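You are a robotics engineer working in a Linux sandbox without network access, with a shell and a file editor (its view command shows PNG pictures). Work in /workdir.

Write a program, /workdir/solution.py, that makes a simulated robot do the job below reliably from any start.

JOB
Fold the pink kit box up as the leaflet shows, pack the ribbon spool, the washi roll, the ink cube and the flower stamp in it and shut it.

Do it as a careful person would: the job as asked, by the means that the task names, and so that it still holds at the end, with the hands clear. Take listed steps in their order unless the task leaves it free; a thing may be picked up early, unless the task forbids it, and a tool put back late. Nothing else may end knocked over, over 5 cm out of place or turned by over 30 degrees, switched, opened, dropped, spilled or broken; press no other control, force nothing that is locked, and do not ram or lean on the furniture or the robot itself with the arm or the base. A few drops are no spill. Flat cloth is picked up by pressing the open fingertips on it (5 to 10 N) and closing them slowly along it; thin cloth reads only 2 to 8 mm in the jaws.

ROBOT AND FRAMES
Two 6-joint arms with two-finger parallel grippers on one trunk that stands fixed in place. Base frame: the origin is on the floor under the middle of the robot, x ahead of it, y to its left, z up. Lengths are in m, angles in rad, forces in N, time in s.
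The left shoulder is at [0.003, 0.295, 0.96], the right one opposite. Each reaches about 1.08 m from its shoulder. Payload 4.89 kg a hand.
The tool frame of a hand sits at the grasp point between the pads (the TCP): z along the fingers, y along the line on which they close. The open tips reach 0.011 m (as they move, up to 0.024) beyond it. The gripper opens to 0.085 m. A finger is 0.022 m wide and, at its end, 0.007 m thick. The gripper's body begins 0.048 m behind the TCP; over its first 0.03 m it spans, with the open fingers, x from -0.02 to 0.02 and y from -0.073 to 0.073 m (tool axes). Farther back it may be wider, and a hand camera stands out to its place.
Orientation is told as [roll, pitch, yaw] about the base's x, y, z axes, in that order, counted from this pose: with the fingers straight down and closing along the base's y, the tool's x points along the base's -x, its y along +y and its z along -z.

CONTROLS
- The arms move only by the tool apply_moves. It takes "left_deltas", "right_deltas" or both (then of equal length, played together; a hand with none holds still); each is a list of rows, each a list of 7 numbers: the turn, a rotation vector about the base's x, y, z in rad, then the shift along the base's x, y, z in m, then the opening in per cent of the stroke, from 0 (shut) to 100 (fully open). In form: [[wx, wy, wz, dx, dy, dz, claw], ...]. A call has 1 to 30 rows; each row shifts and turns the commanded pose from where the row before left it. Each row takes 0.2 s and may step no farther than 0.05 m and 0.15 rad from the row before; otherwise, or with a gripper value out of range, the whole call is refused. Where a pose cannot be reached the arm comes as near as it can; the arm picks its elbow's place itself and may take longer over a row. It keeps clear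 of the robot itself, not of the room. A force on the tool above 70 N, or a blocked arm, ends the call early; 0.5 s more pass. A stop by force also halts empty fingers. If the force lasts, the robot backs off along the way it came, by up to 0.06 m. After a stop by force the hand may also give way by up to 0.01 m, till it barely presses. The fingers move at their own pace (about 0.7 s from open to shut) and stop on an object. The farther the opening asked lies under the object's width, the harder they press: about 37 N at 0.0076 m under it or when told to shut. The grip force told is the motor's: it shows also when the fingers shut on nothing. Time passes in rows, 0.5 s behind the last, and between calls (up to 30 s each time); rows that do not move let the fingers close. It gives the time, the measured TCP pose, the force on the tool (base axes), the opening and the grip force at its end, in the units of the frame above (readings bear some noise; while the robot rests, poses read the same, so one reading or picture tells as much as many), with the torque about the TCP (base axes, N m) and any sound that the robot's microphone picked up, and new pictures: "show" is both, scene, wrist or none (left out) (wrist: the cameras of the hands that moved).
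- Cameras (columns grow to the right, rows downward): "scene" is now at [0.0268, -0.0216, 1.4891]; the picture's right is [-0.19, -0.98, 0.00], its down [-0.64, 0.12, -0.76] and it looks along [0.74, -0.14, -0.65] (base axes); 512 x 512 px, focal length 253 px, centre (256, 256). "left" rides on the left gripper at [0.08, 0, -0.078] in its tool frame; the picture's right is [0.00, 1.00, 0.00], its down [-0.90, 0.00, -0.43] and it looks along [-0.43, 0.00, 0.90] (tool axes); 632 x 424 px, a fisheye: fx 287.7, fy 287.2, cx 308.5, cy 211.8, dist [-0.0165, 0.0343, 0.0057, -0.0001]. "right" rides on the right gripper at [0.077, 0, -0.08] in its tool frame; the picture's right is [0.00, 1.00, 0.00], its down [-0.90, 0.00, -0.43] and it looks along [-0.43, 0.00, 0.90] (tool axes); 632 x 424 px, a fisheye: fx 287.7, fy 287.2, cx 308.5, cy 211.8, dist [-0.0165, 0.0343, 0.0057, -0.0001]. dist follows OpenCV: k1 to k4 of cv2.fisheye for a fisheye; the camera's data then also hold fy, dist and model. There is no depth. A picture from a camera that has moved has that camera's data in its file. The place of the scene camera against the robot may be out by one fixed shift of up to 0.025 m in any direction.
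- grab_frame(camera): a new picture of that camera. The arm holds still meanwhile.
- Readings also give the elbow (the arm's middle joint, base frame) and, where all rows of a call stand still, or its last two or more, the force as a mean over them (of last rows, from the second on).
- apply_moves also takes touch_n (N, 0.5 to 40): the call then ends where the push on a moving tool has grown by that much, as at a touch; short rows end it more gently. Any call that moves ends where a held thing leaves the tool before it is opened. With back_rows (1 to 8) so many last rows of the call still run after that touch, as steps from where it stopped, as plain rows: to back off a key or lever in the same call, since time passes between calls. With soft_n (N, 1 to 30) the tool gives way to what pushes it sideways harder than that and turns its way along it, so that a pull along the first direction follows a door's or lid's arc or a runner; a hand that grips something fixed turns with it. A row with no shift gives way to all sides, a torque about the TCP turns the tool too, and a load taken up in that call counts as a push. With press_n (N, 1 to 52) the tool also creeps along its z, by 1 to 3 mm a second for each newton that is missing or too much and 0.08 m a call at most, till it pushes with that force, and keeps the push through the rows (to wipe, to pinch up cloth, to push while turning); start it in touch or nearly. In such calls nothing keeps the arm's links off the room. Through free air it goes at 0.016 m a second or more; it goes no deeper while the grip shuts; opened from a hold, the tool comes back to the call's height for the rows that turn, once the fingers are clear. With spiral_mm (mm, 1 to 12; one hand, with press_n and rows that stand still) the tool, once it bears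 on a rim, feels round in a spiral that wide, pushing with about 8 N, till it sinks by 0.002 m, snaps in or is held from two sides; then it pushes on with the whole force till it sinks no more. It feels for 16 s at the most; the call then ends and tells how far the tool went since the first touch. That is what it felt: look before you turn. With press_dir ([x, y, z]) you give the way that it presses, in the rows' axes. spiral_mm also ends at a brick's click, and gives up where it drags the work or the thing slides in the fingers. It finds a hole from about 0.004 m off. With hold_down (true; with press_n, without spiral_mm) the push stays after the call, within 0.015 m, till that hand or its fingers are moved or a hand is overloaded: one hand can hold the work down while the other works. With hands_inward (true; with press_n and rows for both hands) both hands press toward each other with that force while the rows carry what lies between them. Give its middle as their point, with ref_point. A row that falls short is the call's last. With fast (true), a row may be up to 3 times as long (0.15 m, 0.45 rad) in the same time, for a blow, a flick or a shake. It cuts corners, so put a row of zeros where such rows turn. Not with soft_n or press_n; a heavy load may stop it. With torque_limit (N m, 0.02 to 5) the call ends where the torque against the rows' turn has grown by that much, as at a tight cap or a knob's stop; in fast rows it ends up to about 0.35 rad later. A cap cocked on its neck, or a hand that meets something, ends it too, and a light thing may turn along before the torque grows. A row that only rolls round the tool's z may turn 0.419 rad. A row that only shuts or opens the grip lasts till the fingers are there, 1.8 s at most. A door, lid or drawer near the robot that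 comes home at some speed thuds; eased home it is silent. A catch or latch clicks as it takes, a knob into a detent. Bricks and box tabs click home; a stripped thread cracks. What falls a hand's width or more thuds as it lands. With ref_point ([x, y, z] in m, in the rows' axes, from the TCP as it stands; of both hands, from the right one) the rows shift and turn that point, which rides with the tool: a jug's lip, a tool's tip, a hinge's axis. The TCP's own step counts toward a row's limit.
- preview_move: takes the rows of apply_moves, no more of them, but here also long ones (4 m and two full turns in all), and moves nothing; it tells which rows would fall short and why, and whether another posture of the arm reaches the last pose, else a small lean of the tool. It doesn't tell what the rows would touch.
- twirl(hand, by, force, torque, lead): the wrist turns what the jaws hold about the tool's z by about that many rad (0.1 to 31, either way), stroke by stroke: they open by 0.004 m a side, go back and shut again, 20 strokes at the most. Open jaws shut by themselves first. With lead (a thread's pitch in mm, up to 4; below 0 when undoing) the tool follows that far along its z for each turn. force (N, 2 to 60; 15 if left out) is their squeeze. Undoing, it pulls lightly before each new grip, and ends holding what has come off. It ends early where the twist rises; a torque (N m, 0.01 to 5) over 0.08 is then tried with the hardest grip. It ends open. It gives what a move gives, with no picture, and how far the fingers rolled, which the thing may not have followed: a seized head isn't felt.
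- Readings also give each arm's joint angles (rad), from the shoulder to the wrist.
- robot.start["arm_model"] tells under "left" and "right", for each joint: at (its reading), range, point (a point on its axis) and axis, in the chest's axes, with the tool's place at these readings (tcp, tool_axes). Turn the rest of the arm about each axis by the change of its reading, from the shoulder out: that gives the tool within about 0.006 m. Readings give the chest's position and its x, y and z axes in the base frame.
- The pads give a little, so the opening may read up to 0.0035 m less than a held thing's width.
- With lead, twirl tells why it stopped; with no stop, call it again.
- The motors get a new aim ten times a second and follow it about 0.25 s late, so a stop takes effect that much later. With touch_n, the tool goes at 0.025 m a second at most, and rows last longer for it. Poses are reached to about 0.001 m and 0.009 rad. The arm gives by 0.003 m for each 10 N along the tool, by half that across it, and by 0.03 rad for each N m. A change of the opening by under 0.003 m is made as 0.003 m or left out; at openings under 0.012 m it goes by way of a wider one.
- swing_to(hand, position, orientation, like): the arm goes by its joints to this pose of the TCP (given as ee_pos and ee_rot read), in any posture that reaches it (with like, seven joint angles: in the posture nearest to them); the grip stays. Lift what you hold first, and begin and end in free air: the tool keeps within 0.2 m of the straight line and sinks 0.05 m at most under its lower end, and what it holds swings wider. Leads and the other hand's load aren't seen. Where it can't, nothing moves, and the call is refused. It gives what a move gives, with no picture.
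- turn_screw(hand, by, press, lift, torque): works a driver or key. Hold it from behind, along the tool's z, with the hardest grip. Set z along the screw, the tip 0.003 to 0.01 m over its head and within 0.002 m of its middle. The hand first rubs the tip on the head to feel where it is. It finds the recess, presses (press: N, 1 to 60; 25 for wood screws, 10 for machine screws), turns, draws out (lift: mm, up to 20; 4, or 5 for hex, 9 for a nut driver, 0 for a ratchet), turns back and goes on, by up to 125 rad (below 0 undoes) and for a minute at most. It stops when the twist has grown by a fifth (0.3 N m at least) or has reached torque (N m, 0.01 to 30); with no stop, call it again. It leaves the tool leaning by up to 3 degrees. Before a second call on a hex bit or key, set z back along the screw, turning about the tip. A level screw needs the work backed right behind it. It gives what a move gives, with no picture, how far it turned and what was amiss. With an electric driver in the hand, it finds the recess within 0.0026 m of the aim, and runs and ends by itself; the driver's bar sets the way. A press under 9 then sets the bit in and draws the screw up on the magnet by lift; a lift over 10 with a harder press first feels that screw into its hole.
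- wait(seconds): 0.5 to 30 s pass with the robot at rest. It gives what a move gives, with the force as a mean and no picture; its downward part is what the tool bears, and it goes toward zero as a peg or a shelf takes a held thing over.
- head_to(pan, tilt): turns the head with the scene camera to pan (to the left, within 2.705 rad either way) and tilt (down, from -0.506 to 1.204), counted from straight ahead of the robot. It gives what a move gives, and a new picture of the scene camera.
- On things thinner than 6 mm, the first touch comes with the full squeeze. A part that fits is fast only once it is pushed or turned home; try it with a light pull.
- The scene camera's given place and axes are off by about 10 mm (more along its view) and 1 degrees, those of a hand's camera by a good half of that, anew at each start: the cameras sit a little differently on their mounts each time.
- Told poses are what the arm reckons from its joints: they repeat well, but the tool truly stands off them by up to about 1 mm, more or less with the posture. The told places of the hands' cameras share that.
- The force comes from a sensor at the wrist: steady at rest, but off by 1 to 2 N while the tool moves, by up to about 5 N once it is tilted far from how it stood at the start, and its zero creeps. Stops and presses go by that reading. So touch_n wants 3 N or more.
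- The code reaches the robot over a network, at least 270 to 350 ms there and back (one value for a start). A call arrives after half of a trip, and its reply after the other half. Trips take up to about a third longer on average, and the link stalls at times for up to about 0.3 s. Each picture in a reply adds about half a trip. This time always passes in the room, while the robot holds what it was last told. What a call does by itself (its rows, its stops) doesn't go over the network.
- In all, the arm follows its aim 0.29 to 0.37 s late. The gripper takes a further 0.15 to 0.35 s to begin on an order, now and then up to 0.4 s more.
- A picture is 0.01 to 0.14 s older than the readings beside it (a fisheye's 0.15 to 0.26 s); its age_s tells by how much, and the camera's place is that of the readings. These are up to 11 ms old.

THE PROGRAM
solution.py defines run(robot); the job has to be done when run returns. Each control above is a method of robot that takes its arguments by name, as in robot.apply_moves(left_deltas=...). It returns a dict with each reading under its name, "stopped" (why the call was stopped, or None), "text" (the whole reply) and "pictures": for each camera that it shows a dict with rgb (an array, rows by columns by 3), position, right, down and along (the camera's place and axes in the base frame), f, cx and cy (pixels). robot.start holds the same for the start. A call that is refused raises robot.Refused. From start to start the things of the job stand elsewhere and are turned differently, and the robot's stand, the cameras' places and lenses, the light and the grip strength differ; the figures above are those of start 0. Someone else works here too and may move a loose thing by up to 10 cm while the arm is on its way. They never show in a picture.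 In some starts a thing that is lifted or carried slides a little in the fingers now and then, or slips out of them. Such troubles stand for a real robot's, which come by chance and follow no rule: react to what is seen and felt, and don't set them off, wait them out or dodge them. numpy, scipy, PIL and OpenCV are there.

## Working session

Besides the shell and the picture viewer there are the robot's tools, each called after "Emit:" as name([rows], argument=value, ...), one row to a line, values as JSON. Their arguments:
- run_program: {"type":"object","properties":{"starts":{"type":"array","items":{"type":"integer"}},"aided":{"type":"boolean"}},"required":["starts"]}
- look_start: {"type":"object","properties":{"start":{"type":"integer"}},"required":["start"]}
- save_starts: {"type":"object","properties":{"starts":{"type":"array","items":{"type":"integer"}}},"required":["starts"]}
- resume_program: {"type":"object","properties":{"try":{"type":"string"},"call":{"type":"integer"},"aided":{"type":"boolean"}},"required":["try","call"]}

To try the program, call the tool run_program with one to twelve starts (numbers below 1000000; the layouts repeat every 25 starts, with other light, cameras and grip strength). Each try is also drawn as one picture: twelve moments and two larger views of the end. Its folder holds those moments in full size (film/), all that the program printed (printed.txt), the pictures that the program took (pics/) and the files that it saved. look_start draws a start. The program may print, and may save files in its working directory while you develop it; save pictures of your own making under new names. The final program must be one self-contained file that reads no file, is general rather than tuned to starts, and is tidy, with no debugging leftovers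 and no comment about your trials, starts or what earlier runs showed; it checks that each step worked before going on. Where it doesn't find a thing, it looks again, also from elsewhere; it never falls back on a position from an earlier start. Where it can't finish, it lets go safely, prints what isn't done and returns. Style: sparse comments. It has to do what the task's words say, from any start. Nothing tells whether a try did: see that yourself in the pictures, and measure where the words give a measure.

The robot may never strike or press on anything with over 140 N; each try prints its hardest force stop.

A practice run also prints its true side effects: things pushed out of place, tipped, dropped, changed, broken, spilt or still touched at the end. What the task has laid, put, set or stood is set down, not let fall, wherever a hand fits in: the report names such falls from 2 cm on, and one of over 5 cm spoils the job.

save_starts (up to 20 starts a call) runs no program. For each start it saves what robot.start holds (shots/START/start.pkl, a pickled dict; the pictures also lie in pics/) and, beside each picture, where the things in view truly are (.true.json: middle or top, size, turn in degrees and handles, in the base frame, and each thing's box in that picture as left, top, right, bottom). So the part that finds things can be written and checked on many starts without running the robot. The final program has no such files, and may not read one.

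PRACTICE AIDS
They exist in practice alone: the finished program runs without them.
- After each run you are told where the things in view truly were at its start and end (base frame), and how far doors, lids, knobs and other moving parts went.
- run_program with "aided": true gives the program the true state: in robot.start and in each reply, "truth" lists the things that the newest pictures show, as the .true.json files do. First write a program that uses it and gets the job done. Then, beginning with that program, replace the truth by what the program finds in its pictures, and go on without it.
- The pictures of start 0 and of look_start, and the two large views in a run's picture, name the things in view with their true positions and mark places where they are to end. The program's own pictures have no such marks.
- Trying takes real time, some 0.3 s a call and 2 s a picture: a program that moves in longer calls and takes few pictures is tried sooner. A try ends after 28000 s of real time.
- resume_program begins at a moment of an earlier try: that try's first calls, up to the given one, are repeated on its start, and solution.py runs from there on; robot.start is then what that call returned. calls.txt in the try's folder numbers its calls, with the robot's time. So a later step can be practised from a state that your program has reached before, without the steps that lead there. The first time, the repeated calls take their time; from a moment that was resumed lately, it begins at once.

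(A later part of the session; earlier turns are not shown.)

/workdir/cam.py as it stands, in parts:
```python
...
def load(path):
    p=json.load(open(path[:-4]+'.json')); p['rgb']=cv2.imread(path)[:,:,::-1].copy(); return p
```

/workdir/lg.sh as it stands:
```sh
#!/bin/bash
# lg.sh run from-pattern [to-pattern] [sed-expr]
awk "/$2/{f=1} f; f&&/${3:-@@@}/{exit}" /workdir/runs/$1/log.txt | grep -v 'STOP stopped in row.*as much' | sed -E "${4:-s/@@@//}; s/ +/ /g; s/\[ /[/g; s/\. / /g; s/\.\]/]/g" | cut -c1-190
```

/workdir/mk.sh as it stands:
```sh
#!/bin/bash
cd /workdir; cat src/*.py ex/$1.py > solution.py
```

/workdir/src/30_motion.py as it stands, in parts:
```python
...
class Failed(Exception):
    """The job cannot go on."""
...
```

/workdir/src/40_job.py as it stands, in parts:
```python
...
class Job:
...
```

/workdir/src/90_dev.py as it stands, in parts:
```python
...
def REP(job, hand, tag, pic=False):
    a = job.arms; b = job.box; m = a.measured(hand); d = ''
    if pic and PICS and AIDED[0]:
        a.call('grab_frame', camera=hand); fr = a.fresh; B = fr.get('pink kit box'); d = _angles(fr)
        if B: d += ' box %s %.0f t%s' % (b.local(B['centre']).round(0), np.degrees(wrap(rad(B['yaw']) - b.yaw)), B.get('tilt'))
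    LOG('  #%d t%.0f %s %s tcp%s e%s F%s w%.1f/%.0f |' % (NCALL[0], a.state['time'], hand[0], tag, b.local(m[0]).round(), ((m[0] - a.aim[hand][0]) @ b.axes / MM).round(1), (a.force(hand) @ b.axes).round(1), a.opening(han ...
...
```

```bash
cd /workdir && for d in runs/025_* runs/026_*; do echo -n "${d#runs/}: "; awk '/== .*roll the/{f=1} f&&/ (touch|in|arc|raised|down|pressed) /{print} f&&/pressed/{exit}' $d/log.txt | sed -E 's/ +/ /g; s/\[ /[/g; s/\. / /g; s/\.\]/]/g' | awk '/ touch /{printf "%s t%s | ",$3,$5} / in /{match($0,/tcp\[[^]]*\]/);a=substr($0,RSTART,RLENGTH); match($0,/F\[[^]]*\]/); l=a substr($0,RSTART,RLENGTH)} / arc /{match($0,/F\[[^]]*\]/); printf "%s arc %s ",l,substr($0,RSTART,RLENGTH)} / raised /{s=$0; sub(/.*\|/,"",s); gsub(/(L|R)[a-z]+=[0-9]+ /,"",s); printf "%s",s} / down /{match($0,/F\[[^]]*\]/); printf " down %s",substr($0,RSTART,RLENGTH)}'; echo; done; grep -h "== .*roll" runs/02[56]_*/log.txt | awk '{print $11,$12,$13,$14,$15,$16,$17,$18,$19}' | sort | uniq -c
```

```text
025_start200: r t-0.2 | tcp[0 -139 21]F[-0.9 -8.9 1.1] arc F[0.8 -2.7 2.2]  fr=28 in=1 top=26 box [-0 0 1] -0 t0 down F[-0.4 2.3 2.5]
025_start204: l t-0.3 | tcp[-0 -139 22]F[-0 -8.7 0.7] arc F[-0.9 -3.4 2.6]  fr=28 in=1 top=25 box [-1 1 1] 0 t0 down F[1.2 2.3 2.1]
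025_start209: r t-0.2 | tcp[0 -138 22]F[-0.5 -9.1 2.7] arc F[-1.1 -3.7 2.1]  fr=28 in=1 top=26 box [1 0 1] 0 t0 down F[-0.5 1.9 2.2]
025_start214: r t-0.5 | tcp[1 -138 21]F[-0.7 -9 1.2] arc F[0.5 -2.7 2 ]  fr=28 in=1 top=25 box [-0 0 1] 0 t0 down F[0.7 3 1.8]
026_start201: r t-0.3 | tcp[0 -137 22]F[-0.9 -8.9 0.3] arc F[0.2 -3.1 1.3]  fr=27 in=1 top=26 box [-1 2 1] -1 t0 down F[-0.6 2.4 1.1]
026_start202: r t-0.4 | tcp[0 -138 21]F[-2 -10.8 2 ] arc F[-1.1 -3.3 1.8]  fr=28 in=1 top=26 box [1 -1 1] 0 t0 down F[-0.7 2.2 1.7]
026_start203: r t-0.4 | tcp[0 -138 21]F[-1.4 -11.2 1.7] arc F[-0.3 -3.4 1.6]  fr=28 in=1 top=25 box [-1 0 1] 0 t0 down F[-0.4 2.8 1.7]
026_start205: r t-0.1 | tcp[1 -137 22]F[-0.6 -10.3 1.8] arc F[2.3 -3.2 1.6]  fr=28 in=1 top=25 box [-0 2 1] 0 t0 down F[0.3 2.3 1.6]
026_start206: r t0.3 | tcp[0 -139 21]F[-1.1 -9.8 2.4] arc F[-0.3 -0.3 -0.2]  in=-2 top=6 box [-1 -1 2] 0 t0 down F[-0.7 0.5 -0.1]
026_start207: 
026_start208: l t-0.3 | tcp[-0 -137 22]F[-0.8 -9 1.4] arc F[-1.4 -2.7 1.6]  fr=27 in=1 top=26 box [0 1 1] 0 t0 down F[0 2.5 1.8]
026_start210: r t-0.2 | tcp[1 -138 22]F[-0.2 -9.9 2 ] arc F[1.3 -2.9 1.3]  fr=27 in=1 top=26 box [0 1 1] -0 t0 down F[-0.7 2 1.7]
026_start213: l t-0.4 | tcp[0 -136 21]F[-1.1 -10.6 1.6] arc F[-2.6 -3.1 0.7]  fr=27 in=1 top=25 box [1 3 1] 0 t0 down F[-0.7 2.5 1 ]
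026_start215: l t-0.3 | tcp[-0 -138 22]F[0.7 -9 2.5] arc F[0.2 -0.9 -0.5]  in=-2 top=5 box [-2 2 1] -0 t0 down F[0.2 -0.1 0.2]
026_start217: r t-0.0 | tcp[-0 -138 22]F[0.2 -8.9 0.4] arc F[0.3 -2.8 0.6]  fr=27 in=1 top=26 box [0 1 1] 0 t0 down F[-0.3 2.9 1.2]
026_start223: r t-0.2 | tcp[-0 -139 22]F[-1.3 -7.2 1.7] arc F[0 -2.7 1.1]  fr=28 in=1 top=25 box [2 -1 1] -0 t0 down F[-1 2.7 1.8]
      1 tabs left -0.0028 ((0, 45, 2.8), array([2.62, 0.55, 3.14]))
      1 tabs left 0.0032 ((0, 25, 2.8), array([ 1.05, 0.55,
      4 tabs left 0.0032 ((0, 25, 2.8), array([2.09, 0.55, 0.7
      2 tabs left 0.0082 ((0, 25, 2.8), array([2.09, 0.55, 0.7
      7 tabs right 0.0032 ((0, 25, 2.8), array([ 1.05, 0.55,
      4 tabs right 0.0032 ((0, 25, 2.8), array([2.09, 0.55, 0.7
      4 tabs right 0.0082 ((0, 25, 2.8), array([2.09, 0.55, 0.7
```

```bash
cd /workdir && ./lg.sh 026_start201 "#240 " "#275" 's/ fit .*//' | cut -c1-150; ./lg.sh 026_start203 "pack washi" "pack ink" 's/ fit .*//' | grep -E "washi|grip|down|SETB"| cut -c1-150; grep -B2 -A2 "SETBACK the box" runs/026_start21[07]/log.txt | grep -E "confirm|locate" | sed 's/.*log.txt-//; s/ fit .*//' | cut -c1-140
```

```text
 #240 t690 r at ribbon spool 0.0 tcp[339 -457 31] e[0.5 0.1 -0.5] F[0.2 0.2 -0.2] w56.5/0 | 
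 #241 t692 r grip tcp[338 -457 31] e[0.4 0 -0.6] F[-0.1 0.1 0 ] w42.0/20 | 
 #244 STOP stopped in row 14 (right hand): the held thing left the tool; the commanded pose is now the measured one
SETBACK stopped in row 14 (right hand): the held thing left the tool; the commanded pose is now the measured one
 #248 locate left [0.673 -0.003] -24.0 err[0.6 -0.4] 0.0 z-0.2 doubt 1.6 discord 0.01 [1] n96
CK 248
== t710 pack the goods left 0.02 None
 not seen ribbon spool 0.0
 not seen ribbon spool 0.0
 #254 item ribbo 0.92 [92 -151 20] err[0.8 -1.9] 10 tilt0
 #256 item ribbo 0.94 [91 -151 20] err[0.3 -1.4] 10 tilt0
pack ribbon spool left 1.05 0.0 [-25 -22 23]
 #258 item ribbo 0.98 [90 -149 20] err[0.3 0.1] 10 tilt0
 #260 t732 l at ribbon spool 0.0 tcp[91 -149 25] e[0.4 0.4 -0.2] F[0.4 -0.4 -0.2] w55.5/0 | 
 #261 t735 l grip tcp[91 -149 25] e[0.4 0.4 -0.3] F[0.5 -0.6 0 ] w42.0/19 | 
 #265 t744 l down -0.6 tcp[-24 -21 28] e[0 0 0] F[0.4 1.3 0.3] w42.0/19 | 
 #268 locate left [0.674 -0.003] -23.9 err[0.8 -0.5] 0.1 z-0.2 doubt 1.7 discord 0.01 [21] n63
 #268 item ribbo 0.93 [-24 -23 23] err[1.1 -1.1] 10 tilt0
CK 268
== t750 pack the goods left 0.02 None
 #270 item washi 0.9 [283 -507 20] err[0.8 0.2] -18 tilt0
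 #270 item washi 0.9 [282 -507 20] err[0.3 0.2] -18 tilt0
 #270 item ink c 0.84 [289 -397 24] err[-0.5 -4.7] -29 tilt0
 #270 item flowe 0.77 [230 -439 24] err[-0.1 0.6] -1 tilt0
pack washi roll right 2.09 0.4 [-25 26 19]
 #273 item washi 0.91 [284 -508 20] err[0.8 -1.3] -18 tilt0
 #275 t768 r at washi roll 0.0 tcp[277 -504 31] e[0.1 -0.1 -0.5] F[0.3 0.3 -0.4] w56.5/0 | 
pack washi roll right 2.09 0.4 [-25 26 19]
 #235 item washi 0.98 [191 -415 20] err[0.4 -1.3] -42 tilt0
 #237 t674 r at washi roll 0.0 tcp[185 -409 32] e[-0.4 0.1 0.4] F[-0.3 0.8 -0.6] w56.4/0 | 
 #238 t676 r grip tcp[185 -409 32] e[-0.4 0.1 0.4] F[-0.1 1 -0.2] w36.5/0 | 
SETBACK the washi roll did not stay in the fingers
 #244 item washi 0.98 [220 -350 20] err[0.1 -1.2] -40 tilt0
 #246 item washi 0.98 [220 -350 20] err[0.1 -1.2] -40 tilt0
pack washi roll right 1.57 0.2 [-25 26 19]
 #248 item washi 0.98 [220 -350 20] err[0 -1.6] -40 tilt0
 #250 t696 r at washi roll 0.0 tcp[219 -347 31] e[-0.4 0.2 0.2] F[0 0.3 0 ] w55.9/0 | 
 #251 t699 r grip tcp[219 -347 31] e[-0.3 0.2 0.3] F[0.1 0.5 -0.1] w41.3/21 | 
 #256 t713 r down -0.0 tcp[-25 30 30] e[0 0 0] F[-0 0.2 0.5] w41.3/21 | 
 #260 item washi 0.95 [-25 27 19] err[0.1 0.4] -40 tilt0
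  #162 confirm right [0.698 0.001] -14.0 err[3.5 7.6] 0.0 z-0.1 doubt 4.6 apart 8.9 discord 0.12 n51
  #165 locate left [ 0.693 -0.006] -13.7 err[-0.3  0.3] 0.3 z-0.1 doubt 1.4 discord 0.03 [0] n122
  #209 confirm right [ 0.693 -0.004] -13.4 err[1.2 3. ] 0.6 z-0.1 doubt 0.5 apart 5.0 discord 0.24 n189
  #212 locate left [ 0.691 -0.009] -13.7 err[ 0.9 -2. ] 0.3 z-0.1 doubt 1.7 discord 0.02 [0] n80
  #32 confirm left [ 0.838 -0.164] 16.3 err[1.3 0. ] -0.7 z0.1 doubt 3.5 apart 2.0 discord 0.60 n16
  #35 locate right [ 0.837 -0.163] 16.7 err[-0.   1.3] -0.3 z0.1 doubt 0.6 discord 0.00 [0] n160
  #66 confirm left [ 0.693 -0.014] -12.4 err[-0.2 -0.2] -0.4 z0.1 doubt 1.9 apart 1.0 discord 0.36 n23
  #69 locate right [ 0.692 -0.013] -12.6 err[-1.1  1.3] -0.6 z0.1 doubt 0.9 discord 0.00 [0] n114
  #210 confirm right [ 0.692 -0.014] -13.2 err[-0.2 -0.5] -0.2 z0.1 doubt 1.9 apart 6.9 discord 0.01 n59
  #214 locate left [ 0.692 -0.017] -12.9 err[ 0.7 -3. ] 0.1 z0.1 doubt 1.0 discord 0.00 [3] n222
```

```bash
cd /workdir && cat > shots.py <<'EOF'
import sys,pickle,cv2,numpy as np
cols,sc=int(sys.argv[1]),float(sys.argv[2]); ims=[]
for a in sys.argv[3:]:
    run,ns=a.split(':')
    for n in ns.split(','):
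        name,p,*_=pickle.load(open(f'runs/{run}/v/{int(n):03d}.pkl','rb')); im=cv2.imdecode(p['rgb'],1)[:,:,::-1]
        im=cv2.resize(im,(int(632*sc),int(424*sc)),interpolation=cv2.INTER_AREA); cv2.putText(im,f'{run[-3:]} #{n} {name}',(4,14),0,.45,(0,255,255),1); ims.append(im)
while len(ims)%cols: ims.append(ims[0]*0)
cv2.imwrite('v.png',np.vstack([np.hstack(ims[i:i+cols]) for i in range(0,len(ims),cols)]))
EOF
python3 shots.py 3 0.66 026_start206:124,147,156 026_start215:145,168,177 026_start208:$(grep " raised" runs/026_start208/log.txt | sed 's/ *#//; s/ .*//'),$(grep " pinch " runs/026_start208/log.txt | sed 's/ *#//; s/ .*//') 026_start215:135
```

```text
(no output)
```

View /workdir/v.png

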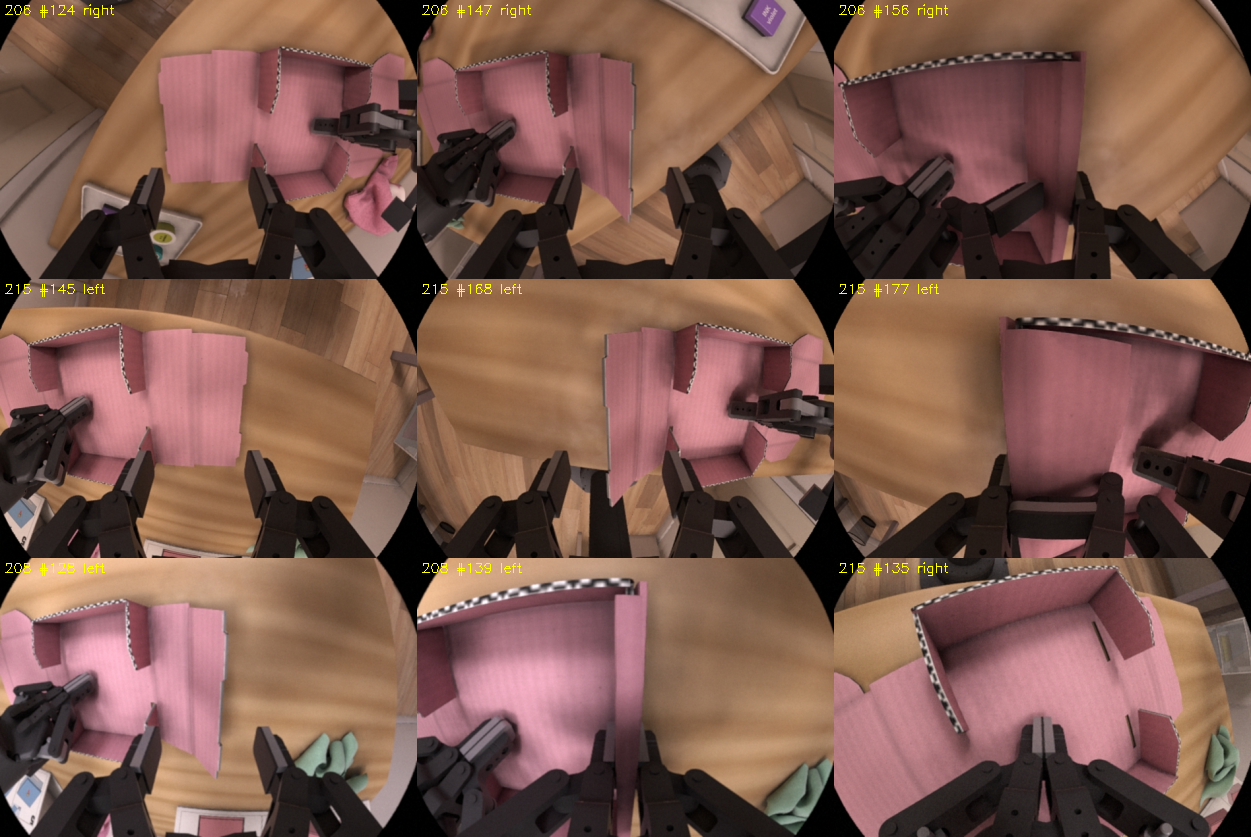

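```bash
cd /workdir && grep -B1 -m1 "== .*roll" runs/026_start206/log.txt runs/026_start215/log.txt runs/026_start223/log.txt| grep CK; cat > ex/g1.py <<'EOF'
RESUME={206:('026',109),215:('026',130)}
_go=Job.go
def go(self,hand,poses,**k):
    if len(poses)>25 and k.get('pace')==9:
        for i in range(0,len(poses),4):
            _go(self,hand,poses[i:i+4],**k); REP(self,hand,'part',True)
        return False
    return _go(self,hand,poses,**k)
Job.go=go
_att=Job.attempt
def att(self,step,plan):
    _att(self,step,plan); raise Failed('enough')
Job.attempt=att
EOF
./mk.sh g1
```

```text
runs/026_start206/log.txt-CK 107
runs/026_start215/log.txt-CK 129
runs/026_start223/log.txt-CK 112
```

```bash
cd /workdir && sed -i "s/109/107/; s/130/129/" ex/g1.py && ./mk.sh g1
```

```text
(no output)
```

Emit:
resume_program(try="026_start206", call=107, aided=true)

```text
start 206: the program ran to its end; ended at 427 s after 52 calls; force stops 0; side effects: none; picture: runs/027_start206/film.png
truly, at the start (base frame, m): pink kit box middle [0.765, -0.106, 0.741], turned -47.0 degrees; ribbon spool middle [0.739, -0.364, 0.754], turned -72.0 degrees; pink kit box inside top [0.766, -0.105, 0.743], turned -47.0 degrees; washi roll middle [0.759, -0.437, 0.752], turned -72.0 degrees; ink cube middle [0.656, -0.387, 0.754], turned -77.0 degrees; flower stamp middle [0.676, -0.458, 0.754], turned -77.0 degrees; goods tray middle [0.708, -0.412, 0.746], turned -74.0 degrees; pink kit box left front ear middle [0.626, -0.092, 0.741], turned to -0.0 degrees (shut 90.0, open 0.0); pink kit box left side middle [0.693, -0.029, 0.741], turned to -0.0 degrees (shut 90.0, open 0.0); pink kit box left back ear middle [0.759, 0.033, 0.741], turned to 0.0 degrees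 (shut 90.0, open 0.0); pink kit box front wall middle [0.699, -0.168, 0.741], turned to -0.0 degrees (shut 90.0, open 0.0); pink kit box inner wall middle [0.659, -0.205, 0.741], turned to 0.0 degrees (shut 90.0, open 0.0); pink kit box wall top middle [0.679, -0.186, 0.741], turned to -0.0 degrees (shut 90.0, open 0.0); pink kit box right front ear middle [0.77, -0.246, 0.741], turned to -0.0 degrees (shut 90.0, open 0.0); pink kit box back wall middle [0.831, -0.044, 0.741], turned to -0.0 degrees (shut 90.0, open 0.0); pink kit box left lid wing middle [0.831, 0.086, 0.741], turned to 0.0 degrees (shut 90.0, open 0.0)
truly, at the end (base frame, m): pink kit box middle [0.766, -0.105, 0.741], turned -48.0 degrees; ribbon spool middle [0.739, -0.364, 0.754], turned -72.0 degrees; pink kit box inside top [0.768, -0.104, 0.743], turned -48.0 degrees; washi roll middle [0.759, -0.437, 0.752], turned -72.0 degrees; ink cube middle [0.656, -0.387, 0.754], turned -77.0 degrees; flower stamp middle [0.676, -0.458, 0.754], turned -77.0 degrees; goods tray middle [0.708, -0.412, 0.746], turned -74.0 degrees; pink kit box inner wall middle [0.658, -0.201, 0.744], turned to -1.5 degrees (shut 90.0, open 0.0); pink kit box wall top middle [0.678, -0.183, 0.742], turned to 5.5 degrees (shut 90.0, open 0.0); pink kit box front wall middle [0.698, -0.165, 0.742], turned to 0.0 degrees (shut 90.0, open 0.0); pink kit box right front ear middle [0.756, -0.188, 0.769], turned to 89.6 degrees (shut 90.0, open 0.0); pink kit box left front ear middle [0.682, -0.106, 0.769], turned to 88.3 degrees (shut 90.0, open 0.0); pink kit box right side middle [0.823, -0.168, 0.765], turned to 82.2 degrees (shut 90.0, open 0.0); pink kit box left side middle [0.711, -0.042, 0.766], turned to 83.2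 degrees (shut 90.0, open 0.0); pink kit box left back ear middle [0.777, -0.018, 0.768], turned to 86.1 degrees (shut 90.0, open 0.0); pink kit box left lid wing middle [0.838, 0.085, 0.742], turned to 0.2 degrees (shut 90.0, open 0.0)
truly, parts that move: pink kit box left front ear turns from 90 (shut) to 0 (open) degrees: -0 at the start, -13 to 150.5 on the way, 88.3 at the end; pink kit box left side turns from 90 (shut) to 0 (open) degrees: -0 at the start, -0 to 140.7 on the way, 83.2 at the end; pink kit box left back ear turns from 90 (shut) to 0 (open) degrees: 0 at the start, -12.9 to 146.9 on the way, 86.1 at the end; pink kit box front wall turns from 90 (shut) to 0 (open) degrees: -0 at the start, -1.2 to 12 on the way, 0 at the end; pink kit box inner wall turns from 90 (shut) to 0 (open) degrees: 0 at the start, -1.6 to 14.3 on the way, -1.5 at the end; pink kit box wall top turns from 90 (shut) to 0 (open) degrees: -0 at the start, -0.4 to 22.9 on the way, 5.5 at the end; pink kit box right front ear turns from 90 (shut) to 0 (open) degrees: -0 at the start, -10.9 to 152.4 on the way, 89.6 at the end; pink kit box back wall turns from 90 (shut) to 0 (open) degrees: -0 at the start, -5.4 to 0.2 on the way, 0.1 at the end
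Stopped: enough. Not done: roll the front wall over and lock its tabs; fold a wing of the lid; fold a wing of the lid; fold the lid's flap; lift the lid off the table; raise the back wall; pack the goods; tuck the flap in and shut the lid.
```

```bash
cd /workdir; ls runs | tail -1; ./lg.sh $(ls runs | tail -1) "== " "locate" 's/ fit .*\| true//; s/(Lbe|Rbe|Lw|Rw|Lfe|Rfe|Ls|Rs)=[0-9]+//g' | grep -v confirm
```

```text
027_start206
== t321 roll the front wall over and lock its tabs right 0.0032 ((0, 25, 2.8), array([2.09, 0.55, 0.7 ]))
 #114 t345 l hold tcp[-4 30 28] e[0 0 0] F[2.5 -2.5 29.3] w0.0/23 | 
 #117 t352 r touch 0.2 tcp[0 -147 23] e[0 0 0] F[-0.1 1.1 2.4] w59.7/0 | 
 #118 t354 r in tcp[-0 -139 22] e[-0.1 -2 -0.2] F[2.5 -9.1 2 ] w61.6/4 | 
 #120 t356 r part tcp[-0 -138 27] e[-0.4 -2.6 -1.7] F[0.9 -10.1 0.1] w61.6/5 | fr=2 in=2 top=2 box [-1 -1 2] -1 t0
 #122 t358 r part tcp[-0 -137 34] e[-0.4 -2.4 -1 ] F[-0.3 -8.9 0.7] w61.6/5 | fr=3 in=4 top=5 box [-1 -1 2] 0 t0
 #124 t360 r part tcp[-1 -135 41] e[-0.6 -2.1 -1 ] F[0.5 -9.8 1.1] w61.6/5 | fr=4 in=8 top=8 box [-1 -1 2] -1 t0
 #126 t363 r part tcp[-1 -133 48] e[-0.6 -2.4 -0.8] F[-0.5 -8.7 0.9] w61.6/5 | fr=6 in=9 top=10 box [-1 0 2] -1 t0
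 #128 t365 r part tcp[-0 -128 59] e[-0.3 -1.8 -0.2] F[-1.4 -8.1 1.8] w61.6/5 | fr=9 in=13 top=14 box [-1 0 2] 0 t0
 #130 t367 r part tcp[-0 -120 70] e[-0.5 -1.5 -0.4] F[-0.3 -6.4 1.3] w61.2/4 | fr=12 in=14 top=23 box [-1 0 2] 0 t0
 #132 t370 r part tcp[-0 -109 81] e[-0.1 0.8 -0.1] F[-1.2 -0.4 -0.4] w60.1/0 | in=-2 top=5 box [-1 0 2] 0 t0
 #134 t372 r part tcp[-0 -100 89] e[-0.3 0.5 -0.3] F[-0.4 -0.4 -0.1] w60.1/0 | in=-2 top=5 box [-1 0 2] 0 t0
 #136 t375 r part tcp[1 -89 97] e[0.6 0.7 0.1] F[-1 -0.6 0 ] w60.1/0 | in=-2 top=5 box [-1 0 2] 0 t0
 #138 t377 r part tcp[-0 -83 98] e[-0.2 0.4 -1.4] F[-0.4 -0.3 -0.6] w60.1/0 | in=-2 top=5 box [-1 0 2] 0 t0
 #138 t377 r arc tcp[-0 -83 98] e[-0.2 0.4 -1.4] F[-0.4 -0.3 -0.6] w60.1/0 | 
 #141 t382 r raised tcp[0 -133 116] e[0 0.7 -0.3] F[-0.4 0.5 -0.8] w60.1/0 | in=-2 top=5 box [-1 0 2] 0 t0
 #145 t396 r down tcp[-1 -53 27] e[-0.8 1 -0.7] F[-0 -0.8 0.1] w32.0/0 | 
 #150 t402 r pinch tcp[-0 -62 28] e[-0 1.5 -0.8] F[-0.9 -0.1 -0.2] w0.0/24 | in=-2 top=6 box [-1 0 2] 0 t0
 #152 t410 r pressed tcp[0 -62 58] e[0.4 1 -0.8] F[-0.7 -0.6 0.2] w0.0/24 | 
 #155 locate right [0.767 -0.105] -48.5 err[0.6 0.4] -0.5 z-0.5 doubt 0.7 discord 0.01 [719 6 31 245 431] n169 top=6
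```

```bash
cd /workdir && ls && wc -l src/*.py && cat src/35_steps.py
```

```text
all_scene.png
cam.py
ed.py
ex
fake.py
fakeall.sh
geom.py
lg.sh
lib0.py
mk.sh
mont.py
old
pics
runs
sh.sh
shots
shots.py
solution.py
src
start0
sumstarts.py
t1.py
tv.py
v.png
v2.png
  138 src/10_kin.py
  128 src/20_card.py
  184 src/25_vision.py
   74 src/27_table.py
   44 src/28_goods.py
  170 src/30_motion.py
  337 src/35_steps.py
  154 src/37_pack.py
  453 src/40_job.py
   70 src/90_dev.py
 1752 total


# ---------------------------------------------------------------- the folds (poses in the box's frame)

# `path` samples the working hand's way; `footing` has to lie on the table.
Work = collections.namedtuple("Work", "cost path footing data")
Hold = collections.namedtuple("Hold", "room key path footing")
MIDDLE = (0, 0, 0)
WALL_TOP = (0, -63.3, 51)
FENCE = "fence"


def ring(degrees):
    return np.cos(rad(degrees)), np.sin(rad(degrees))


def finger_yaw(direction, finger):
    """The tool yaw that puts this finger (-1, 1) on the side of the given direction."""
    return np.arctan2(-finger * direction[0], finger * direction[1])


def tip_pose(point, yaw, lean=(0, 0), width=0.0, finger=0):
    """Tool pose with the tip of one finger (-1, 1), or the middle between both, at a point (mm)."""
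    axes = attitude(yaw, lean)
    return (np.asarray(point, float) - axes @ [0, finger * width / 2, tip_depth(width)]) * MM, axes, width


def hinged(pose, name, folds):
    """The pose as it is carried along with a panel when the creases are folded."""
    rotation, shift = panel_frames(folds)[name]
    return rotation @ pose[0] + shift * MM, rotation @ pose[1], pose[2]


def on_panel(name, folds, point):
    rotation, shift = panel_frames(folds)[name]
    return rotation @ point + shift


def edge_pose(crease, out, finger, reach, height):
    """One finger outside a panel, the tip of its pad `reach` out from the crease and `height` up."""
    return tip_pose(crease + out * reach + Z * height, finger_yaw(out, finger), 0.09 * out[:2], 60.0, finger)


def lift_edge(job, hand, at, length, force, angle, curl=0.0):
    """Presses a pad against the edge of a flat panel and takes the panel up by friction."""
    arms, start = job.arms, at(length + 6, 0)
    job.travel(hand, job.box.put(at(length + 6, 5)))
    touched = job.go(hand, [at(length + 6, -4)], pace=0.7, touch_n=3)
    level = (arms.measured(hand)[0] - job.box.put(start)[0])[2] / MM - 0.6
    REP(job, hand, 'touch %.1f' % level)
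    if not touched:
        raise Setback("the finger did not find the table")
    out = unit(job.box.way(at(1, 0)[0] - at(0, 0)[0]))
    free, reach, push = arms.force(hand) @ out, length, 0.0
    for _ in range(5):
        reach -= min(5.0, (force - push) / 2.2)
        job.go(hand, [at(reach, level)], pace=3)
        push = arms.force(hand) @ out - free
        REP(job, hand, 'in')
        if push > force - 1.5:
            break
    radius, arc = length - force / 2.2, []
    for a in np.degrees(np.r_[np.arange(1.7, 30, 1.7), np.arange(32, rad(angle) * radius, 3.5)] / radius):
        (c, s), chord = ring(a), radius - curl * a / angle
        arc.append(at(reach - radius + chord * c, level + (chord + 1) * s))
    job.go(hand, arc, pace=9)
    REP(job, hand, 'arc')


class Step:
    """A piece of the job: ways to work it, spots to hold the card at meanwhile, and the folds that it leaves.

    `sweeps` are folds passed on the way; `mishaps` are those in which a failed attempt may end.
    """
    spots, sweeps, mishaps, result, scenery = [], [], [], {}, []
    focus, attempts = MIDDLE, 5

    def card(self):
        return np.unique(np.vstack([Box(MIDDLE, 0, folds).balls() for folds in self.scenery]).round(4), axis=0)

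    def holds(self):
        """Ways to stand the shut fingers on the spots, the roomiest first."""
        card, holds = self.card(), []
        for spot in [(*spot, CARD)[:3] for spot in self.spots]:
            near = card[np.linalg.norm(card[:, :3] / MM - spot, axis=1) > 25]
            twists = (0, 180) if spot == WALL_TOP else (0, 180, 40, -40, 140, -140)
            for key in itertools.product(rad(range(0, 360, 30)), (0.3, 0.55, 0.8), rad(twists)):
                bearing, size, twist = key
                lean = heading(bearing)
                middle = spot + 11 * abs(np.cos(twist)) * (Z * np.sin(size) - lean * np.cos(size))
                pose = tip_pose(middle + 2 * Z, bearing + twist, size * lean[:2])
                balls = tool_balls(*pose)
                far = balls[np.linalg.norm(balls[:, :3] - pose[0], axis=1) > 0.06]
                room = min((far[:, 2] - far[:, 3]).min() - 0.015, gap(balls, near) - 0.002)
                if room > 0:
                    holds.append(Hold(room, (spot, key), [pose, shifted(pose, 0.05 * Z)], spot))
        return sorted(holds, key=lambda hold: -hold.room)

    def is_done(self, job, view, folds):
        return all(job.box.folds.get(name) == angle for name, angle in self.result.items())


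class Crease(Step):
    """Folds a flat panel right over, so that it springs back to `rest`."""

    def __init__(self, label, name, length, stations, spots, peak, rest):
        self.label, self.name, self.length, self.spots, self.peak = label, name, length, spots, peak
        self.result, self.mishaps = {name: rest}, [{name: a} for a in (0, 25, 50)]
        self.sweeps = [{name: a} for a in (130, 170)]
        _, (x, y), out, _ = PANELS[name]
        self.works, self.focus = [], (0, np.mean(spots, axis=0)[1], 0)
        for finger, (rank, station) in itertools.product((-1, 1), enumerate(stations)):
            point = np.array([x, y, 0.0]) + np.abs(np.cross(out, Z)) * station
            at = functools.partial(edge_pose, point, out, finger)
            path = [at(length + 6, 0), at(length + 6, 70), at(0, 45), at(-0.6 * length, 4), at(-0.6 * length, 70)]
            self.works.append(Work(0.001 * rank, path, point + out * (length + 10), at))

    def perform(self, job, hand, at):
        radius = 0.6 * self.length
        lift_edge(job, hand, at, self.length, 12, 65)
        job.go(hand, [at(radius * c + HALF * s, HALF + radius * s - HALF * c)
                      for c, s in map(ring, np.linspace(90, self.peak, 5))], pace=8)
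        REP(job, hand, 'over')
        job.arms.call("wait", seconds=6.5)
        back = [at((radius + 3) * c + 4 * s, 4 + (radius + 3) * s) for c, s in map(ring, np.linspace(self.peak - 10, 80, 4))]
        job.go(hand, back + [at(22, 36), at(22, 62)], pace=15)


class Ear(Step):
    """Takes an ear between the jaws as in a fork and turns it round its crease."""
    spots, peak = [(0, 100), (0, 150), (0, 200), (0, -100), (0, -140)], 152

    def __init__(self, kind, side):
        self.label, self.side, self.end = f"turn a {kind} in", side, -1 if kind == "front ear" else 1
        self.result, self.mishaps = {(kind, side): 86}, [{(kind, side): a} for a in (0, 45)]
        self.sweeps = [{(kind, side): a} for a in (45, 135)]
        self.works = [Work(0.0, [self.ready(yaw, 24), self.ready(yaw, 65)]
                           + [self.fork(yaw, a) for a in np.linspace(0, self.peak, 8)], MIDDLE, yaw) for yaw in rad([90, 270])]

    def fork(self, yaw, angle, width=6.0, height=24.0, outward=0.0):
        c, s = ring(angle)
        point = (self.side * (81.6 + outward - 38 * s), self.end * (63.4 + 38 * c), height)
        return tip_pose(point, yaw + self.side * self.end * rad(angle), width=width)

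    def ready(self, yaw, height):
        return self.fork(yaw, 0, 44.0, height, 6.0)

    def perform(self, job, hand, yaw):
        at = functools.partial(self.fork, yaw)
        job.travel(hand, job.box.put(self.ready(yaw, 65)))
        job.go(hand, [self.ready(yaw, 24)] + [at(0)] * 5, pace=25)
        job.go(hand, [at(a) for a in np.linspace(7, self.peak, 23)])
        REP(job, hand, 'peak')
        job.arms.call("wait", seconds=5)
        job.go(hand, [at(a) for a in np.linspace(self.peak, 90, 10)] + [at(88, 22.0)] * 3 + [at(88, 22.0, 75)], pace=25)


class FrontWall(Step):
    """Raises the front wall, rolls its upper half over the ears and presses the tabs home."""
    label, spots, length = "roll the front wall over and lock its tabs", [(0, 45), (0, 25), (0, 10), (0, 0)], 102.4
    result = {"front": 90, "top": 90, "inner": 90, ("side", -1): 89, ("side", 1): 89, ("front ear", -1): 90, ("front ear", 1): 90}
    mishaps = [dict(zip(("front", "top", "inner"), folds)) for folds in ((0, 0, 0), (29, 24, 1), (54, 40, 10), (54, 55, 50))]
    sweeps = [{"top": a, "inner": a} for a in (20, 45, 65)]

    def __init__(self):
        self.works, self.clicks = [], 0
        for finger in (-1, 1):
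            path = [self.outside(finger, r, z) for r, z in ((self.length + 6, 0), (50, 80), (0, 115))]
            path += [self.astride(finger, y, z) for y, z in ((-178, 45), (-41, 80), (-41, 14))]
            self.works.append(Work(0.0, path, (0, -179, 0), finger))

    @staticmethod
    def outside(finger, reach, height):
        return edge_pose(-66.6 * Y, -Y, finger, reach, height)

    @staticmethod
    def astride(finger, y, z, width=32.0):
        return tip_pose((0, y, z), finger_yaw(-Y, finger), width=width, finger=-finger)

    def perform(self, job, hand, finger):
        at, on = functools.partial(self.outside, finger), functools.partial(self.astride, finger)

        def middle(z, width=0.0):
            return tip_pose((0, WALL_TOP[1], z), finger_yaw(-Y, finger), width=width)

        if job.box.folds.get("front", 0) < 15:
            lift_edge(job, hand, at, self.length, 9.5, 60, curl=9)
            job.go(hand, [at(25, 86), at(-8, 84)], pace=10)
            job.go(hand, [at(40, 80), at(95, 62), at(95, 95)], pace=20)
            REP(job, hand, 'raised', True)
            job.go(hand, [on(-178, 100)], pace=30)
        else:
            job.travel(hand, job.box.put(on(-178, 100)))
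        job.go(hand, [on(-178, 45)], pace=30)
        job.go(hand, [on(-155, 48), on(-125, 70), on(-100, 79), on(-78, 80)], pace=10)
        job.go(hand, [on(-62, 76), on(-50, 67), on(-42, 57), on(-41, 50), on(-41, 25), on(-38, 10), on(-38, 4.5)], pace=5)
        REP(job, hand, 'down')
        job.arms.clicks = 0
        for width in (26.0, 20.0, 15.0):
            job.go(hand, [on(-68.5 + width, 4.5, width)] * 3)
        job.go(hand, [middle(4.5)] * 3)
        REP(job, hand, 'pinch', True)
        job.go(hand, [middle(6, 24.0)] * 4 + [middle(60, 24.0)] + [middle(60)] * 4 + [middle(53)], pace=15)
        job.go(hand, [middle(35)], pace=3)
        REP(job, hand, 'pressed')
        job.go(hand, [middle(75)], pace=10)
        self.clicks = job.arms.clicks

    def is_done(self, job, view, folds):
        return self.clicks > 0 and super().is_done(job, view, folds)


FLOOR_SPOTS = [(x, y) for x in (-45, 0, 45) for y in (-20, -8, 10)]


class LiftLid(Step):
    """Lifts lid and back wall off the table by a wing, so that a finger fits under them."""
    label, spots, focus = "lift the lid off the table", FLOOR_SPOTS, (0, 100, 0)
    result, mishaps, sweeps = {"back": 24}, [{"back": 0}], [{"back": 55}]

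    def __init__(self):
        self.works = [Work(0.0, [self.pinch(grip, 0, 40, 50)] + [self.pinch(grip, a, 40) for a in (0, 30, 55)]
                           + [self.pinch(grip, 30, 40, 50)], MIDDLE, grip)
                      for grip in itertools.product((-1, 1), rad([90, 270]), rad([30, 45]))]

    @staticmethod
    def pinch(grip, angle, width=0.0, away=0.0):
        side, yaw, slant = grip
        pose = backed(tip_pose((77 * side, 176, 18), yaw, (0, slant), width), away * MM)
        return hinged(pose, "lid", {"back": angle, "lid": angle / 9})

    def perform(self, job, hand, grip):
        at = functools.partial(self.pinch, grip)
        job.travel(hand, job.box.put(at(0, 40, 50)))
        job.go(hand, [at(0, 40)] + [at(0)] * 5, pace=20)
        job.go(hand, [at(a) for a in range(5, 56, 5)])
        job.arms.call("wait", seconds=4)
        job.go(hand, [at(a) for a in np.linspace(50, 30, 4)] + [at(30, 40)] * 3 + [at(30, 40, 50)])


class BackWall(Step):
    """Sweeps the back wall upright from behind the lid."""
    label, spots, focus = "raise the back wall", FLOOR_SPOTS + [WALL_TOP], (0, 50, 0)
    result, mishaps = {"back": 49, "lid": 12}, [{"back": 24, "lid": 0}]
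    sweeps = [{"back": 90, "lid": a} for a in (0, 15, 30)]
    angles = ((14, 0), (26, 0), (38, 0), (50, 1), (62, 3), (74, 6), (84, 12), (89, 20), (90, 30))

    def __init__(self):
        self.works = []
        for yaw, slant in itertools.product(rad([90, 270]), (0.5, 0.7)):
            way = [self.behind(yaw, slant, {"back": back, "lid": lid}) for back, lid in self.angles]
            way.insert(0, shifted(way[0], 0.02 * Y))
            self.works.append(Work(0.0, way, MIDDLE, way))

    @staticmethod
    def behind(yaw, slant, folds):
        """The shut fingers behind the lid's far edge, or on its outside once it leans forward."""
        _, along, face = panel_frames(folds)["lid"][0].T
        shaft, front = Y * np.sin(slant) + Z * np.cos(slant), Z * np.sin(slant) - Y * np.cos(slant)
        corner = on_panel("lid", folds, [0, 237.6, 0]) - 16 * (shaft if face @ shaft > 0 else along)
        return tip_pose(corner - 11 * front, yaw, (0, slant))

    def perform(self, job, hand, way):
        job.travel(hand, job.box.put(way[0]))
        job.go(hand, way[1:], pace=12)
        REP(job, hand, 'swept', True)
        job.arms.call("wait", seconds=7)
        job.go(hand, way[-2:3:-1], pace=15)


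class Shut(Step):
    """Sweeps the lid over from behind, tucks the flap in with the other hand and presses the lid home."""
    label = "tuck the flap in and shut the lid"
    result = {"back": 88, "lid": 92, "flap": 88, ("back ear", -1): 90, ("back ear", 1): 90}
    mishaps = ([{"back": 51, "lid": a, "flap": 74} for a in (13, 28, 42, 55)]
               + [{"back": 86, "lid": a, "flap": 85} for a in (70, 80)])
    sweeps = [{"back": 89, "lid": a} for a in (0, 30, 50)]
    sweep = ((48, 5, 108), (58, 12, 108), (68, 18, 104), (78, 24, 98), (85, 30, 92), (89, 38, 82), (89, 47, 73), (90, 55), (90, 62))
    fence_corner = np.array([0, -68.5, 38])

    def __init__(self):
        self.works = [Work(0.0, [self.astride(finger, *a) for a in self.sweep + ((90, 90),)], MIDDLE, finger) for finger in (-1, 1)]

    def holds(self):
        """Ways to stand the open fingers against the outside of the front wall."""
        front = Y * np.cos(0.6) + Z * np.sin(0.6)
        poses = [tip_pose(self.fence_corner - 11 * front, yaw, (0, -0.6), 85.0) for yaw in rad([90, 270])]
        return [Hold(0.02, (FENCE, i), [pose, backed(pose, 0.03), self.tuck(pose, 62, 60)], MIDDLE) for i, pose in enumerate(poses)]

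    def tuck(self, fence, lid, flap, down=26.0):
        corner = on_panel("flap", {"back": 89.5, "lid": lid, "flap": flap}, [0, 237.6 + down, 0])
        return shifted(fence, (corner - self.fence_corner) * MM)

    @staticmethod
    def astride(finger, back, lid, reach=None):
        """One open finger on the lid; without `reach` the other one stands against the back wall."""
        c, s = ring(back + lid - 90)
        slant = min(rad(180 - back - lid) + np.arcsin((16.6 * s - 1.9 * c + HALF) / 85), rad(46))
        if reach is None:
            return tip_pose((0, 68.5, 33), finger_yaw(-Y, finger), (0, slant), 85.0, -finger)
        thickness = max(0.0, 7 * np.cos(slant + rad(back + lid - 90)))
        point = on_panel("lid", {"back": back, "lid": lid}, [0, 114.7 + reach, -thickness])
        return tip_pose(point, finger_yaw(-Y, finger), (0, slant), 85.0, finger)

    def perform(self, job, hand, finger):
        arms, other, fence = job.arms, job.holder, job.hold.path[0]
        at, tuck = functools.partial(self.astride, finger), functools.partial(self.tuck, fence)
        way = [at(*a) for a in self.sweep]
        job.travel(hand, job.box.put(shifted(way[0], 0.02 * Y)))
        job.go(hand, way, pace=10)
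        REP(job, hand, 'swept', True)
        free = arms.force(hand)

        def check():
            REP(job, hand, 'shutting')
            if np.linalg.norm(arms.force(hand) - free) > 10:
                job.release()
                job.go(hand, way[:2:-1], pace=12)
                raise Setback("the lid met the rim of the box")

        job.go(other, [shifted(fence, (8 * Z - 32 * Y) * MM), shifted(tuck(62, 63), -0.016 * Y)], pace=12)
        job.go(other, [tuck(62, a) for a in np.linspace(63, 104, 5)], pace=6)
        REP(job, other, 'tucked', True)
        for lid, flap, down in ((66, 104, 26), (70, 103, 23), (75, 101, 14)):
            arms.move_both({hand: job.box.put(at(90, lid)), other: job.box.put(tuck(lid, flap, down))})
            check()
        job.go(hand, [at(90, 77.5)])
        check()
        job.release()
        job.go(hand, [at(90, 84)], pace=3)
        check()
        job.go(hand, [at(90, 90), at(90, 94)], pace=3)
        REP(job, hand, 'shut', True)
        arms.call("wait", seconds=5)
        job.go(hand, [shifted(at(90, 90), (z * Z + 4 * Y) * MM) for z in (8, 25, 60)], pace=10)
```

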